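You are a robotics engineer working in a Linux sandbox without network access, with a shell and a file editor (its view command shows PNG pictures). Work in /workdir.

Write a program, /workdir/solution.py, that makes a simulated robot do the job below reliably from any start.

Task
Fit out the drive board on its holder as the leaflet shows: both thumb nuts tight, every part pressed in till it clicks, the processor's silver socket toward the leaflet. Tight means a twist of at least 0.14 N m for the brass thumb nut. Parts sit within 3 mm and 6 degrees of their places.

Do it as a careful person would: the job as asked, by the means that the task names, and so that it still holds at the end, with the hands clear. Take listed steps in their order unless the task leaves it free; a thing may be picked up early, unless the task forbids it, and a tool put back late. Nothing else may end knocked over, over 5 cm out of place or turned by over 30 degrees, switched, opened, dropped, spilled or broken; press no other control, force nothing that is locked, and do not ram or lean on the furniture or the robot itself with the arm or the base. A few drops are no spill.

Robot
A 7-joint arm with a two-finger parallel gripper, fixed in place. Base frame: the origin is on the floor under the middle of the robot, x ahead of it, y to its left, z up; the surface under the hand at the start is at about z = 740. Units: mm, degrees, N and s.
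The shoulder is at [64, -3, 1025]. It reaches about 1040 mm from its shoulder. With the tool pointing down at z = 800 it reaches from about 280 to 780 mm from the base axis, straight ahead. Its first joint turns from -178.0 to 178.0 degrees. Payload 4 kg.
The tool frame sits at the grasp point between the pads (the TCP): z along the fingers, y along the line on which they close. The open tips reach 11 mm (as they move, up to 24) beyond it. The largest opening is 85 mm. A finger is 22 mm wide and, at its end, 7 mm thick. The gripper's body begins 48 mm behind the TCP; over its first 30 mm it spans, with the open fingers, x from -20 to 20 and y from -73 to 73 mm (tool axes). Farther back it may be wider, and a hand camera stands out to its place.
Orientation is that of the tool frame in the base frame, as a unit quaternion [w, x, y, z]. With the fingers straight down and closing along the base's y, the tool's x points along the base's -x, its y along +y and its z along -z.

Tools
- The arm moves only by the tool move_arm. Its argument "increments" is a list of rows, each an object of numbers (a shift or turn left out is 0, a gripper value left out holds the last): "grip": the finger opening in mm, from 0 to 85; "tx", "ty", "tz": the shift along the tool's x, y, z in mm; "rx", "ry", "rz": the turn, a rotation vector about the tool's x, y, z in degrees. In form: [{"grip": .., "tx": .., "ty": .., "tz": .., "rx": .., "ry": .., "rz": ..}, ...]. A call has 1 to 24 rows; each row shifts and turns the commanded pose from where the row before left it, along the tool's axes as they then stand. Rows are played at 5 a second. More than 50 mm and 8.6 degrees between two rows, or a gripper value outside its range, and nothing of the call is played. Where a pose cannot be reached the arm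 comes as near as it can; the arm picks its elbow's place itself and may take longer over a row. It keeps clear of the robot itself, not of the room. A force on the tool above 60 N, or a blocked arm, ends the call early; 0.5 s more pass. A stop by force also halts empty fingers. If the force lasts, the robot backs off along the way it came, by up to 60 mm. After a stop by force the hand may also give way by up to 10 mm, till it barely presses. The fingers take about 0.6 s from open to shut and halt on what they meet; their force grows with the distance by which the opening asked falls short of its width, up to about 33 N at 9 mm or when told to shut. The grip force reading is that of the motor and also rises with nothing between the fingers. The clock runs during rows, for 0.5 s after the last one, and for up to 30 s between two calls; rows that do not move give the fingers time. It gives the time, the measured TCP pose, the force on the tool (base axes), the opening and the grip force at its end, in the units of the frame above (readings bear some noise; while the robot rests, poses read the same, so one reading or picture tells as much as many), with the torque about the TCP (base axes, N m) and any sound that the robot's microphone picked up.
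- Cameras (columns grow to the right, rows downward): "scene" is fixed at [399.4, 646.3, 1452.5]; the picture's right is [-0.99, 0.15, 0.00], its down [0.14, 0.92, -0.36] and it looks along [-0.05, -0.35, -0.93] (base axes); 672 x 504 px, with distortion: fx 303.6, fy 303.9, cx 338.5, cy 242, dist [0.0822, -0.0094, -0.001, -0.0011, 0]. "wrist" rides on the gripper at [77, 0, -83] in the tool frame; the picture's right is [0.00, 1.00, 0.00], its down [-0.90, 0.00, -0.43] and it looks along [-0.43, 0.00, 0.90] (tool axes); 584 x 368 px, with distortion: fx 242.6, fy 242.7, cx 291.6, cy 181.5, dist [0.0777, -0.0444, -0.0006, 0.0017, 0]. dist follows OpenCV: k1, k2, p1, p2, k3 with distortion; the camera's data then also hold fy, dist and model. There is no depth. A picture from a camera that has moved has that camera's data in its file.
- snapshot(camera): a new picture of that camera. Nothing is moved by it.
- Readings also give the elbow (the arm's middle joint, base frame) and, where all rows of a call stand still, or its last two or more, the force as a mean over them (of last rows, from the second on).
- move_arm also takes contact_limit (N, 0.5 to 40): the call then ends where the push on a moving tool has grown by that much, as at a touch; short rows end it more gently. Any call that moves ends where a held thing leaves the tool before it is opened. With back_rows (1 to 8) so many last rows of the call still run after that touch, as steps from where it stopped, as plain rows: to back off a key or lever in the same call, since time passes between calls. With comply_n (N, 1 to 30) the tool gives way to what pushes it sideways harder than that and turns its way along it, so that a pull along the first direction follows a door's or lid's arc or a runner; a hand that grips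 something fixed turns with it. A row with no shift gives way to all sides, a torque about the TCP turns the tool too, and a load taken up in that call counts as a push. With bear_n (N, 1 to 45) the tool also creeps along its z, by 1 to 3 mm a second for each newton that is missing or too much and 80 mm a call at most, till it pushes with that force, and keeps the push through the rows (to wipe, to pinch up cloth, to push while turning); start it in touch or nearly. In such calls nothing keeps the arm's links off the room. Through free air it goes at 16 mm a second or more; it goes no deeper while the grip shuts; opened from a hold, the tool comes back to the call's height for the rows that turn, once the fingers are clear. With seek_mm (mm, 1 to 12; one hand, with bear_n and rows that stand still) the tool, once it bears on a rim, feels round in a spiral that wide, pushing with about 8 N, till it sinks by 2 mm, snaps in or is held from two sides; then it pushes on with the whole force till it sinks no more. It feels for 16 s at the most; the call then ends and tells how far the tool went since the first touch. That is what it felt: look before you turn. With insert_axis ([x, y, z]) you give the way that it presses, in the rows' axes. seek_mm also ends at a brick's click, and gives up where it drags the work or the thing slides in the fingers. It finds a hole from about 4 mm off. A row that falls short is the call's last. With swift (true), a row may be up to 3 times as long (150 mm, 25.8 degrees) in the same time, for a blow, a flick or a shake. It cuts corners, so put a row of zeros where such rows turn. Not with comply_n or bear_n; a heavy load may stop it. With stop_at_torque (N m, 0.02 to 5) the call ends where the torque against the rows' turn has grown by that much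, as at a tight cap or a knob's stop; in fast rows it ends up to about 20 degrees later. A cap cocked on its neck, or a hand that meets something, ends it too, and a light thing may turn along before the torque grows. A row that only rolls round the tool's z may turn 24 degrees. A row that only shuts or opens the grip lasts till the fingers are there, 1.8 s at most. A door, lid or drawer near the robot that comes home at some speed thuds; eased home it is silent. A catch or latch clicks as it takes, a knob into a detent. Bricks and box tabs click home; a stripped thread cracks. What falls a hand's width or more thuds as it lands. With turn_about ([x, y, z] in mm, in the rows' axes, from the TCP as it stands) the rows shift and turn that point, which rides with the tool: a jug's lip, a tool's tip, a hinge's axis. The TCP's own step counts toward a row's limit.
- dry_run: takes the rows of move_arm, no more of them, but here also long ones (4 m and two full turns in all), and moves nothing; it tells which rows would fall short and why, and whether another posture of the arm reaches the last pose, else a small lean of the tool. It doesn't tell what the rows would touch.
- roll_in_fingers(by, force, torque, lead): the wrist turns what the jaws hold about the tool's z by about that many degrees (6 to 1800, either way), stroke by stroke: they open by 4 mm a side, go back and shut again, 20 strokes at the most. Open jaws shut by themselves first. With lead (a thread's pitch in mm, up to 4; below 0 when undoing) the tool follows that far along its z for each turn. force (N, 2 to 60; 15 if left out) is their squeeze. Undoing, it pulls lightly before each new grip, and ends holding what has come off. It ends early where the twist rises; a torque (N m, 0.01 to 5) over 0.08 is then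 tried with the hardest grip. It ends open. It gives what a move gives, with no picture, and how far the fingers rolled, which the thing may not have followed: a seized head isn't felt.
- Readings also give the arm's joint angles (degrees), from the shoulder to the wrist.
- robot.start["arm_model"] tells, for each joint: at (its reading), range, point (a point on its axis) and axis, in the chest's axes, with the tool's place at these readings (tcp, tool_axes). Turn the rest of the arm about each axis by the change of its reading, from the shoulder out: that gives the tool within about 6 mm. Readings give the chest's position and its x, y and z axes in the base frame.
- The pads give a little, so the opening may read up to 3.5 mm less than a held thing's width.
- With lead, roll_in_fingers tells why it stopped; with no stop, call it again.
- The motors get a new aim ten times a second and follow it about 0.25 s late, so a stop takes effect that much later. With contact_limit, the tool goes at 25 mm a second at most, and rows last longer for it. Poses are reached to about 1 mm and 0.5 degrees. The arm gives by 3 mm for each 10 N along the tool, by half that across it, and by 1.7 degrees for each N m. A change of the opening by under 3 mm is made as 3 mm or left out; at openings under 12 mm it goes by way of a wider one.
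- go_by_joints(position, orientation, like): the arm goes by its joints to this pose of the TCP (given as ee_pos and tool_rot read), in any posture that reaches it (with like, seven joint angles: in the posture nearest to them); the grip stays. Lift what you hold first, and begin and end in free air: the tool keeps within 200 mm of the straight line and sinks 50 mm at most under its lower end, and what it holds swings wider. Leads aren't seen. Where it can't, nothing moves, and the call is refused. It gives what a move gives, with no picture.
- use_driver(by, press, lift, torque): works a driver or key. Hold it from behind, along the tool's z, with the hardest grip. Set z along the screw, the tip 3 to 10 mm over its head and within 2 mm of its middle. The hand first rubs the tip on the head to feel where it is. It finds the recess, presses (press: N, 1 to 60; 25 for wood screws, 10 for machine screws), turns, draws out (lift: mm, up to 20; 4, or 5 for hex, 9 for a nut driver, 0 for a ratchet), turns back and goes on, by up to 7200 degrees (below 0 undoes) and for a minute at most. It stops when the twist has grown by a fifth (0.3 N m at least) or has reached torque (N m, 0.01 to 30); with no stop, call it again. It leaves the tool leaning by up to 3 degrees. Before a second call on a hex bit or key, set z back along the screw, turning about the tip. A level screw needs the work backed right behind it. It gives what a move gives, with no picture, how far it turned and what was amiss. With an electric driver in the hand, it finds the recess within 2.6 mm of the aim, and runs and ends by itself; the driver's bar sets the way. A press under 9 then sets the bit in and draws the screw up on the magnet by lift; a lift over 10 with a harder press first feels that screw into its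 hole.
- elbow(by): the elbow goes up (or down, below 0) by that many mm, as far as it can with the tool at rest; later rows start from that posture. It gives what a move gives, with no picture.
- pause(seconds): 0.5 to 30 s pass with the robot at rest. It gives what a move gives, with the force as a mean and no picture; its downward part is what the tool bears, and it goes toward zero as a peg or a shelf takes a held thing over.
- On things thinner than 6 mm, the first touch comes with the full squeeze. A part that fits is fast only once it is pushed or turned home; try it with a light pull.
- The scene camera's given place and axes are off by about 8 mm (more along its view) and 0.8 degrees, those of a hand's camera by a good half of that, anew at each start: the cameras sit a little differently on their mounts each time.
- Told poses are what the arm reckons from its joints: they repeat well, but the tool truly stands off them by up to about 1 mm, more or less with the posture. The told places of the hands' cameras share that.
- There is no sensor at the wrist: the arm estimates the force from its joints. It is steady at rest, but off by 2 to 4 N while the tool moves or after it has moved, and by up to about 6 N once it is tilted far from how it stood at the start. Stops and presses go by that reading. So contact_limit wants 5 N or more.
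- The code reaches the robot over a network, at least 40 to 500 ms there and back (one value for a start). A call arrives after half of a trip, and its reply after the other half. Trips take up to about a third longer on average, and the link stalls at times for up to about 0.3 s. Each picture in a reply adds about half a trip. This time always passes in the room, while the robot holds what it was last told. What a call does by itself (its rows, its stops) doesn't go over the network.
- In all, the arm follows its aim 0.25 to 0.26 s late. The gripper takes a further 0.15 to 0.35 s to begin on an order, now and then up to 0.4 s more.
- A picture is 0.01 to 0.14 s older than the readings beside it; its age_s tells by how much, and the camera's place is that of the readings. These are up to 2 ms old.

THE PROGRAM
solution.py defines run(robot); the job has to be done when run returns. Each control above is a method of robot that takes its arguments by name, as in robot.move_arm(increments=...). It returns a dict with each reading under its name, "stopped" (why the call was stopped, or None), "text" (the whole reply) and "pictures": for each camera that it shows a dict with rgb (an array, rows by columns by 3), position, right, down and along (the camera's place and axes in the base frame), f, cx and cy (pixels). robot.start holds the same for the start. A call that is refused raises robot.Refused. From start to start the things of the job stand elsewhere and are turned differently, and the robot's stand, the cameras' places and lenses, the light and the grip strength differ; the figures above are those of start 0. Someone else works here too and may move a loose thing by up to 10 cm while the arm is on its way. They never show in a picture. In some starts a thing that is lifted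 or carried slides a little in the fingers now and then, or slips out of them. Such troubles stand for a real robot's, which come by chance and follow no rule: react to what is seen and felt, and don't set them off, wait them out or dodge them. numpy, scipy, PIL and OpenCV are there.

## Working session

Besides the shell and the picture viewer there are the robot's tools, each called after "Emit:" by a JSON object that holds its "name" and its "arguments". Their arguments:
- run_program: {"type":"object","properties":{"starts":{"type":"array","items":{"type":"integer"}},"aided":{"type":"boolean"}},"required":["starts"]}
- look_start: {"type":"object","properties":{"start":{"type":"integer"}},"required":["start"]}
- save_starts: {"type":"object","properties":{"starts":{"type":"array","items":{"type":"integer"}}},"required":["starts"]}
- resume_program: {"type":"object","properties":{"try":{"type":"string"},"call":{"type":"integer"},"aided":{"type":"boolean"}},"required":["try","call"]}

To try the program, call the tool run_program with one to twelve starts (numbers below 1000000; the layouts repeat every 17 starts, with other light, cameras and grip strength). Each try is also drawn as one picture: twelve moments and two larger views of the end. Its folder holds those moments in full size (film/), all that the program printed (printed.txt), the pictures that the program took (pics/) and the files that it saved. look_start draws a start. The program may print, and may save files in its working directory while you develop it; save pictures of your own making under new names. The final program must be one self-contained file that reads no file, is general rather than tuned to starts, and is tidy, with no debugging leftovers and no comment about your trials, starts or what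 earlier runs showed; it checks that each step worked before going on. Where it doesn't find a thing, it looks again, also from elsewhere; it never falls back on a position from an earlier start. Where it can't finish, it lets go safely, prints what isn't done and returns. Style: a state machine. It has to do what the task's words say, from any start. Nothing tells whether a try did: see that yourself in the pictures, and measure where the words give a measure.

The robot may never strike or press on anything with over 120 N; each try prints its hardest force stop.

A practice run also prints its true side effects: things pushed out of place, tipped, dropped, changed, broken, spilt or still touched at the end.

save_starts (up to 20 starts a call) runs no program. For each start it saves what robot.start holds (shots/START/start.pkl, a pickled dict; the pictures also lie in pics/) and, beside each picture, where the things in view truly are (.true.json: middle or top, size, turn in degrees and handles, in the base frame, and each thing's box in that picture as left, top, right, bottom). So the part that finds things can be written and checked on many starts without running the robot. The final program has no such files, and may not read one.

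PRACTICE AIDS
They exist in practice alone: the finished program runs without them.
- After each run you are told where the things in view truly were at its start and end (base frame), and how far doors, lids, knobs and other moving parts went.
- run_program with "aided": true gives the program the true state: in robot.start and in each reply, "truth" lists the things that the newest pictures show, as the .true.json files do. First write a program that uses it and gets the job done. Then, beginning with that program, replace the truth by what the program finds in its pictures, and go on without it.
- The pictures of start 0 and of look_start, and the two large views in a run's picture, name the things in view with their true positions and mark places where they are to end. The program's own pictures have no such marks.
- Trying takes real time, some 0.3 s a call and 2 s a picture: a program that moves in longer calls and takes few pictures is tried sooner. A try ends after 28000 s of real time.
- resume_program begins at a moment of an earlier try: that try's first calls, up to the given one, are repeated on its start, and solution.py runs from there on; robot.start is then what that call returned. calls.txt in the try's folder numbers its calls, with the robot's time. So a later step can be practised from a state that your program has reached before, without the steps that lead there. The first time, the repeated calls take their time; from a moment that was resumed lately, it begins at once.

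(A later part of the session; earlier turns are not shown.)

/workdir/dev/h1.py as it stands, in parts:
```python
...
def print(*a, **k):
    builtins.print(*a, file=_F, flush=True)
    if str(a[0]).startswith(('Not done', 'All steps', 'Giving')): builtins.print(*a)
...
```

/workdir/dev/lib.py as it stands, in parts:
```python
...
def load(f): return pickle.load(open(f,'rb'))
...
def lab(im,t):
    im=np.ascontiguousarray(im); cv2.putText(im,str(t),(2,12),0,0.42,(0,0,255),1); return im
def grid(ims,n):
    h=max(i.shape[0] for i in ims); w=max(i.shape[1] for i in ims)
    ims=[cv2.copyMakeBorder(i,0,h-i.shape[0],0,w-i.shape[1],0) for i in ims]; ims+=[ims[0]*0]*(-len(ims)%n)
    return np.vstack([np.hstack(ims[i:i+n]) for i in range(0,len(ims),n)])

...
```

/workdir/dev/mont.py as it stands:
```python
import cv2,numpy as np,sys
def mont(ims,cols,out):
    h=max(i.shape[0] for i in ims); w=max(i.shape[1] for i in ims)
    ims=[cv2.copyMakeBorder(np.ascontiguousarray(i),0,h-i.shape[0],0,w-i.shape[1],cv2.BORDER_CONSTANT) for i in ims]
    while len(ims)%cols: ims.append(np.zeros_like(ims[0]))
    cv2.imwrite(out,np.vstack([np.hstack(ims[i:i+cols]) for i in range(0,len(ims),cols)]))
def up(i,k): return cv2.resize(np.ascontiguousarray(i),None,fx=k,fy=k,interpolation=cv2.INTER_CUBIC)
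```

```bash
cd /workdir; diff solution.py dev/final_v5.py && echo SAME; wc -l solution.py; ls runs/078_start3045; cat runs/078_start3045/printed.txt | tail -40; cat dev/t56.py; cat dev/t65.py
```

```text
SAME
2523 solution.py
calls.txt
film
film.png
pics
printed.txt
solution.py
Fitted: board
Fitted: first thumb nut
Fitted: second thumb nut
Fitted: processor
Fitted: red driver
Fitted: purple driver
Fitted: white driver
Interrupted: stopped in row 11: the held thing left the tool; the commanded pose is now the measured one
Interrupted: stopped in row 10: the held thing left the tool; the commanded pose is now the measured one
Interrupted: stopped in row 18: the held thing left the tool; the commanded pose is now the measured one
Giving up: the buzzer is not to be seen
Not done: buzzer, relay, fuse, first terminal block, second terminal block, knob
from lib import *
ims=[]
for d in sorted(glob.glob(f'/workdir/runs/{sys.argv[1]}_start*')):
    F=sorted(glob.glob(d+'/pics/*_wrist.png'),key=lambda f:int(os.path.basename(f).split('_')[0]))[-14:]
    best=None
    for f in F:
        im=cv2.imread(f); g=greenness(im[:200,:,::-1]/im[:200].mean())>0.08
        m=opened(closed(g,9),15)>0
        if m.any():
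            r,c=np.where(m); s=m.sum()*(1 if r.min()>2 and r.max()<196 and c.min()>2 and c.max()<580 else 0.2)
            if best is None or s>best[0]*0.8: best=(s,im,int(r.mean()),int(c.mean()),f)
    _,im,r,c,f=best; c=np.clip(c,130,454)
    ims.append(lab(up(im[10:210,c-130:c+130],1.5) if 0 else cv2.resize(im[10:210,c-130:c+130],None,fx=1.5,fy=1.5,interpolation=cv2.INTER_CUBIC),d[-4:]+' '+os.path.basename(f)))
cv2.imwrite('/tmp/a.png',grid(ims,4))
from lib import *
d=sys.argv[1]; a,b=int(sys.argv[2]),int(sys.argv[3]); k=float(sys.argv[4]) if len(sys.argv)>4 else 0.5
F=sorted(glob.glob(f'/workdir/runs/{d}/pics/*_wrist.png'),key=lambda f:int(os.path.basename(f).split('_')[0]))
ims=[lab(cv2.resize(cv2.imread(f)[:290],None,fx=k,fy=k,interpolation=cv2.INTER_AREA),f'{i} '+os.path.basename(f)[:4]) for i,f in list(enumerate(F))[a:b or None]]
cv2.imwrite('/tmp/a.png',grid(ims,int(2.1/k)))
```

View /workdir/runs/078_start3045/film.png

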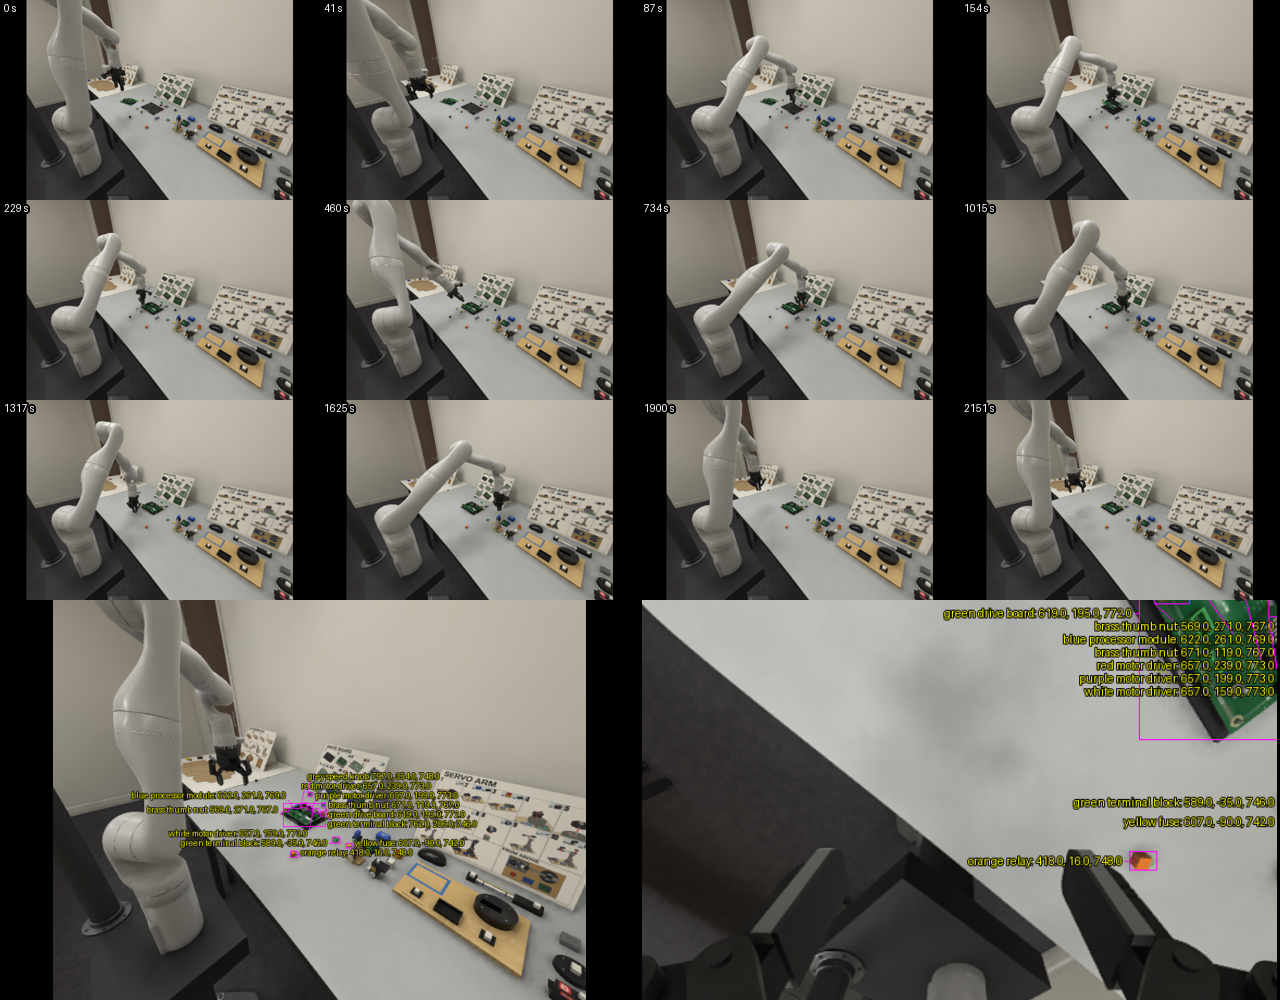

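```bash
cd /workdir/dev; python3 t56.py 078; cp /tmp/a.png /tmp/ends.png; grep -n "held thing" ../runs/078_start3045/calls.txt | cut -c1-250; head -5 ../runs/078_start3045/calls.txt | cut -c1-250; ls ../runs/078_start3045/pics | grep -c wrist.png; ls ../runs/078_start3045/pics | grep png | sort -n | tail -90 | tr '\n' ' '
```

```text
1 1.4 s move_arm
2 9.2 s go_by_joints
3 11.7 s move_arm
4 11.9 s snapshot
5 15.8 s move_arm
209
642_wrist.png 644_wrist.png 646_wrist.png 649_wrist.png 651_wrist.png 654_wrist.png 657_wrist.png 661_wrist.png 665_wrist.png 669_wrist.png 671_wrist.png 675_wrist.png 678_wrist.png 680_wrist.png 682_wrist.png 686_wrist.png 688_wrist.png 691_wrist.png 694_wrist.png 697_wrist.png 700_wrist.png 703_wrist.png 707_wrist.png 710_wrist.png 713_wrist.png 716_wrist.png 718_wrist.png 720_wrist.png 722_wrist.png 724_wrist.png 726_wrist.png 728_wrist.png 730_wrist.png 732_wrist.png 735_wrist.png 738_wrist.png 740_wrist.png 743_wrist.png 746_wrist.png 748_wrist.png 750_wrist.png 754_wrist.png 757_wrist.png 759_wrist.png 762_wrist.png 765_wrist.png 767_wrist.png 770_wrist.png 773_wrist.png 776_wrist.png 778_wrist.png 782_wrist.png 786_wrist.png 790_wrist.png 795_wrist.png 797_wrist.png 799_wrist.png 801_wrist.png 803_wrist.png 805_wrist.png 807_wrist.png 809_wrist.png 812_wrist.png 814_wrist.png 817_wrist.png 820_wrist.png 823_wrist.png 826_wrist.png 829_wrist.png 834_wrist.png 836_wrist.png 838_wrist.png 842_wrist.png 845_wrist.png 848_wrist.png 850_wrist.png 853_wrist.png 856_wrist.png 860_wrist.png 862_wrist.png 865_wrist.png 869_wrist.png 872_wrist.png 876_wrist.png 880_wrist.png 883_wrist.png 887_wrist.png 890_wrist.png 894_wrist.png 897_wrist.png 
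```

View /tmp/ends.png

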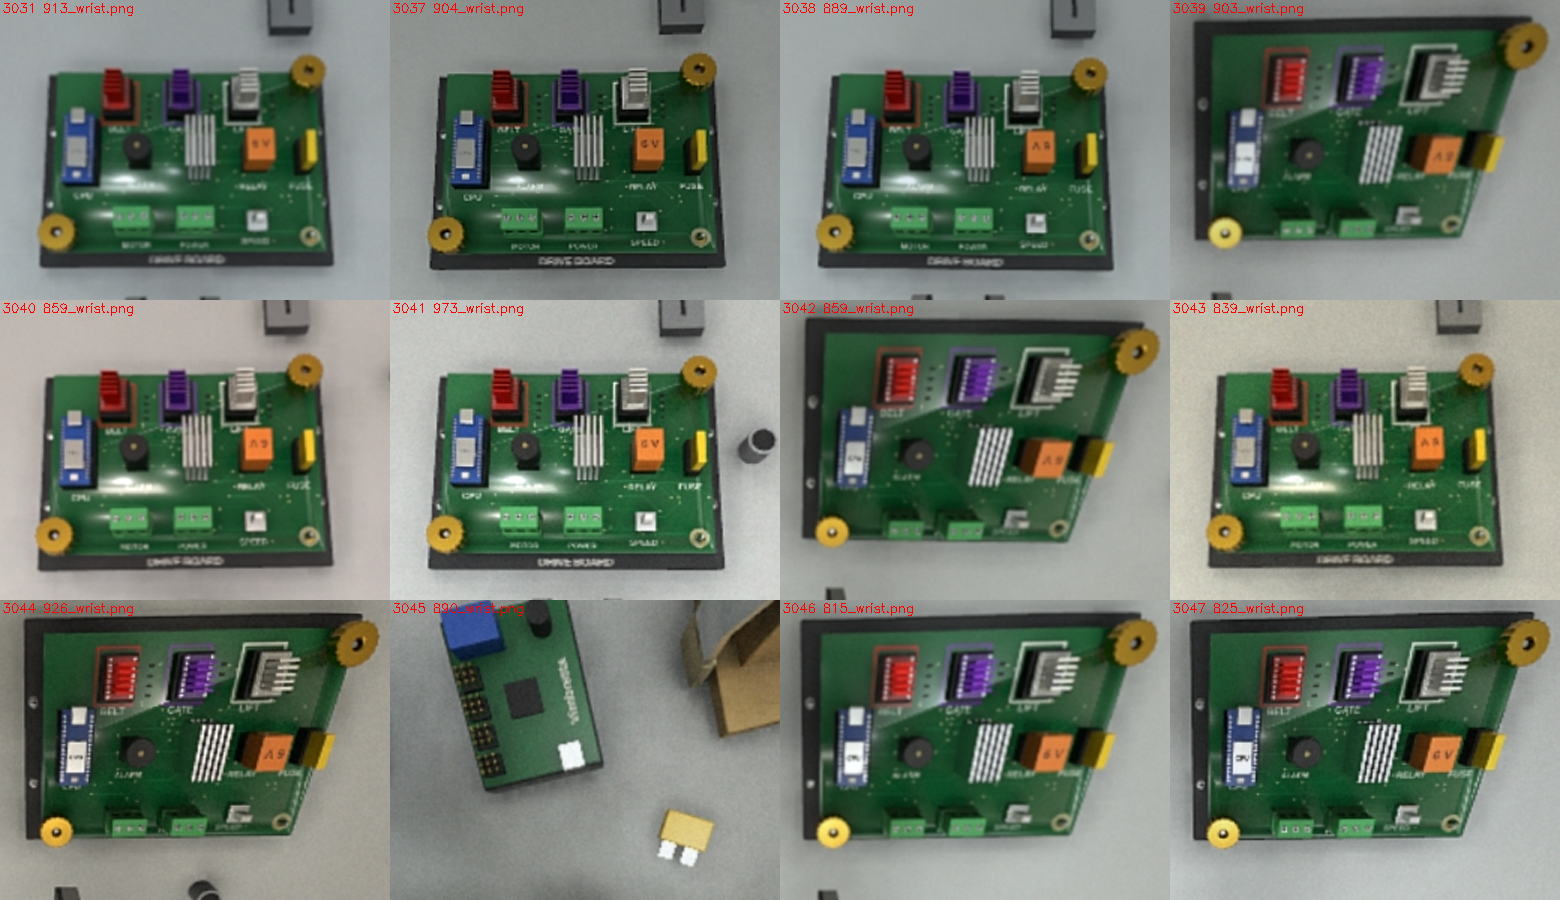

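```bash
cd /workdir/dev; sed -n 640,800p ../runs/078_start3045/calls.txt | tr '\n' ';' | cut -c1-5000; python3 t65.py 078_start3045 138 170 0.6
```

```text
640 1690.1 s elbow;641 1690.3 s snapshot;642 1695.3 s move_arm;643 1697.2 s elbow;644 1697.5 s snapshot;645 1704.4 s move_arm;646 1705.8 s move_arm;647 1706.0 s snapshot;648 1708.5 s move_arm;649 1709.5 s elbow;650 1709.7 s snapshot;651 1712.2 s move_arm;652 1713.3 s elbow;653 1713.5 s snapshot;654 1716.2 s move_arm;655 1717.8 s elbow;656 1718.0 s snapshot;657 1721.2 s move_arm;658 1722.4 s elbow;659 1722.6 s snapshot;660 1726.1 s move_arm;661 1727.2 s elbow;662 1727.4 s snapshot;663 1730.6 s move_arm;664 1730.8 s snapshot;665 1733.9 s move_arm;666 1734.1 s snapshot;667 1737.7 s move_arm;668 1737.9 s snapshot;669 1741.0 s move_arm;670 1741.2 s snapshot;671 1744.4 s move_arm;672 1744.6 s snapshot;673 1747.8 s move_arm;674 1748.0 s snapshot;675 1751.5 s move_arm;676 1751.7 s snapshot;677 1756.0 s move_arm;678 1756.2 s snapshot;679 1764.2 s move_arm;680 1765.2 s elbow;681 1765.5 s snapshot;682 1769.8 s move_arm;683 1770.8 s elbow;684 1771.0 s snapshot;685 1776.6 s move_arm;686 1776.8 s snapshot;687 1780.8 s move_arm;688 1781.9 s elbow;689 1782.1 s snapshot;690 1786.1 s move_arm;691 1787.3 s elbow;692 1787.5 s snapshot;693 1794.5 s move_arm;694 1794.8 s snapshot;695 1799.9 s move_arm;696 1800.1 s snapshot;697 1805.1 s move_arm;698 1807.0 s elbow;699 1807.2 s snapshot;700 1814.3 s move_arm;701 1815.4 s move_arm;702 1815.6 s snapshot;703 1819.5 s move_arm;704 1819.7 s snapshot;705 1825.5 s move_arm;706 1828.0 s elbow;707 1828.2 s snapshot;708 1831.5 s move_arm;709 1832.9 s elbow;710 1833.1 s snapshot;711 1836.1 s move_arm;712 1836.3 s snapshot;713 1842.5 s move_arm;714 1844.0 s elbow;715 1844.2 s snapshot;716 1851.2 s move_arm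;717 1853.2 s elbow;718 1853.5 s snapshot;719 1857.5 s move_arm;720 1858.8 s elbow;721 1859.1 s snapshot;722 1862.1 s move_arm;723 1862.3 s snapshot;724 1869.4 s move_arm;725 1870.7 s move_arm;726 1872.1 s elbow;727 1872.3 s snapshot;728 1878.7 s move_arm;729 1880.0 s move_arm;730 1881.3 s elbow;731 1881.5 s snapshot;732 1888.5 s move_arm;733 1892.0 s move_arm;734 1893.4 s elbow;735 1893.6 s snapshot;736 1900.2 s move_arm;737 1902.3 s move_arm;738 1903.6 s elbow;739 1903.8 s snapshot;740 1907.8 s move_arm;741 1908.0 s snapshot;742 1911.9 s move_arm;743 1912.1 s snapshot;744 1916.1 s move_arm;745 1916.3 s snapshot;746 1919.8 s move_arm;747 1920.0 s snapshot;748 1923.5 s move_arm;749 1923.8 s snapshot;750 1926.9 s move_arm;751 1927.1 s snapshot;752 1932.2 s move_arm;753 1932.4 s snapshot;754 1936.0 s move_arm;755 1937.0 s elbow;756 1937.2 s snapshot;757 1942.4 s move_arm;758 1942.6 s snapshot;759 1946.7 s move_arm;760 1947.7 s elbow;761 1947.9 s snapshot;762 1955.1 s move_arm;763 1956.8 s elbow;764 1957.0 s snapshot;765 1961.2 s move_arm;766 1962.2 s elbow;767 1962.4 s snapshot;768 1966.7 s move_arm;769 1968.2 s elbow;770 1968.5 s snapshot;771 1972.9 s move_arm;772 1974.2 s elbow;773 1974.4 s snapshot;774 1981.5 s move_arm;775 1987.0 s move_arm;776 1988.0 s move_arm;777 1991.5 s elbow;778 1991.7 s snapshot;779 1994.9 s move_arm;780 1995.1 s snapshot;781 1998.0 s move_arm;782 1998.3 s snapshot;783 2004.5 s move_arm;784 2005.9 s elbow;785 2006.1 s snapshot;786 2013.1 s move_arm;787 2014.9 s elbow;788 2015.1 s snapshot;789 2017.9 s move_arm;790 2019.7 s elbow;791 2020.0 s snapshot;792 2023.4 s move_arm;793 2023.6 s snapshot;794 2030.4 s move_arm;795 2031.7 s elbow;796 2031.9 s snapshot;797 2038.5 s move_arm;798 2039.7 s move_arm;799 2039.9 s snapshot;800 2046.9 s move_arm;
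```

View /tmp/a.png

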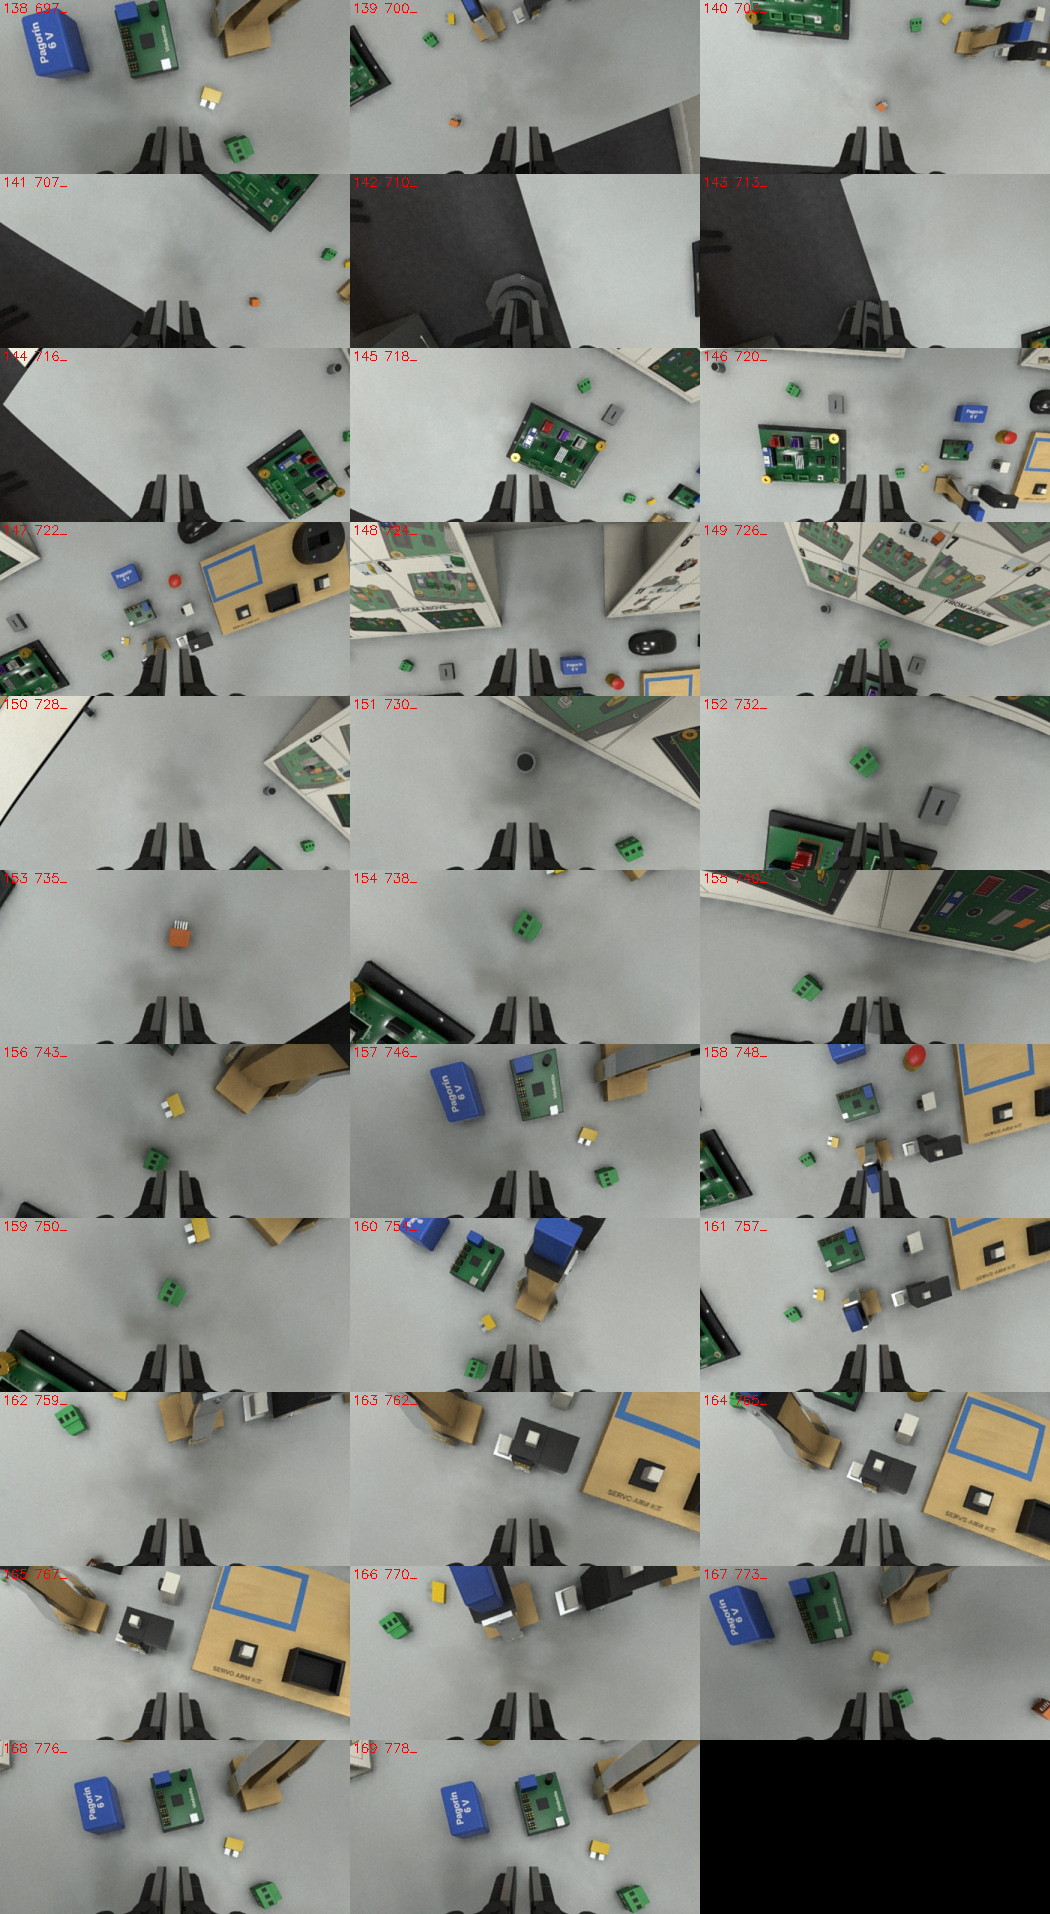

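```bash
cd /workdir/dev; cat > t90.py <<'E'
from lib import *
import json
d='/workdir/runs/078_start3045/pics/'
im=cv2.imread(d+'728_wrist.png')
a=cv2.resize(im,None,fx=1.5,fy=1.5,interpolation=cv2.INTER_CUBIC)
b=cv2.resize(im[0:69,115:185],(552,552),interpolation=cv2.INTER_CUBIC)
cv2.imwrite('/tmp/b.png',np.hstack([a,b]))
import os
f=d+'728_wrist.json'
if os.path.exists(f):
    c=json.load(open(f)); 
    p=np.array(c['position']); r=np.array(c['right']); dn=np.array(c['down']); al=np.array(c['along'])
    u,v=151,26
    K=np.array([[c['f'],0,c['cx']],[0,c.get('fy',c['f']),c['cy']],[0,0,1]])
    x,y=cv2.undistortPoints(np.array([[[u,v]]],float),K,np.array(c['dist']))[0,0]
    ray=al+x*r+y*dn
    print(p+ray*(746-p[2])/ray[2])
E
python3 t90.py
```

```text
[679.46 758.55 746.  ]
```

View /tmp/b.png

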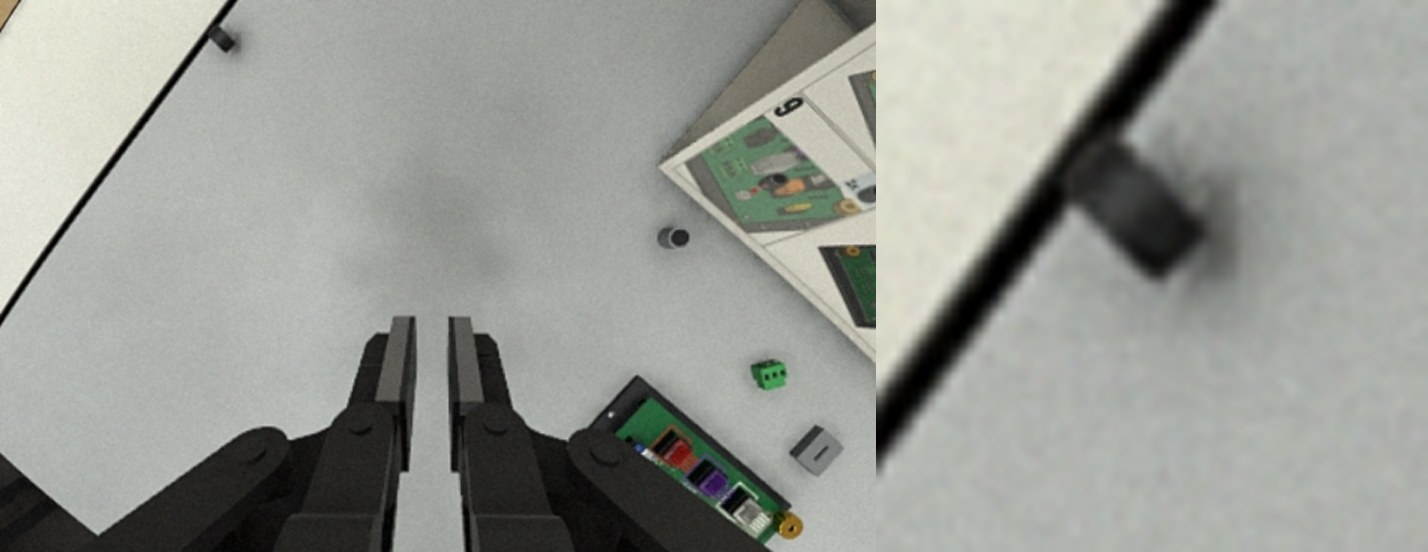

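```bash
cd /workdir/dev; cat > t91.py <<'E'
from lib import *
import json,os
d='/workdir/runs/078_start3045/pics/'
F=sorted(glob.glob(d+'*_wrist.png'),key=lambda f:int(os.path.basename(f).split('_')[0]))
P=np.array([679.5,758.5,746.]); ims=[]
for f in F:
    j=f[:-4]+'.json'
    if not os.path.exists(j): continue
    c=json.load(open(j)); p=np.array(c['position']); R=np.array([c['right'],c['down'],c['along']])
    q=R@(P-p)
    if q[2]<50 or abs(q[0]/q[2])>1.15 or abs(q[1]/q[2])>0.73: continue
    K=np.array([[c['f'],0,c['cx']],[0,c.get('fy',c['f']),c['cy']],[0,0,1]])
    u,v=cv2.projectPoints(q[None],np.zeros(3),np.zeros(3),K,np.array(c['dist']))[0][0,0]
    im=cv2.copyMakeBorder(cv2.imread(f),40,40,40,40,cv2.BORDER_CONSTANT); u=int(u)+40; v=int(v)+40
    ims.append(lab(cv2.resize(im[v-35:v+35,u-35:u+35],(280,280),interpolation=cv2.INTER_CUBIC),os.path.basename(f)))
print(len(ims)); cv2.imwrite('/tmp/c.png',grid(ims,4))
E
python3 t91.py; diff /workdir/solution.py final_v5.py && echo SAME; python3 -m py_compile /workdir/solution.py && echo OK; grep -nE "open\(|imread|pickle|truth|imwrite|np\.load" /workdir/solution.py | head
```

```text
5
SAME
OK
```

View /tmp/c.png

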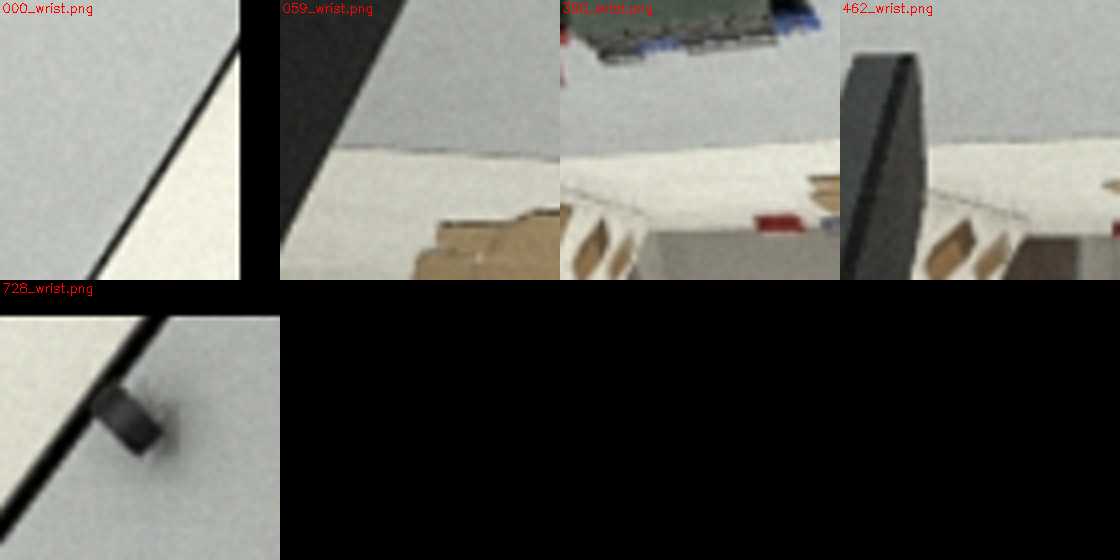

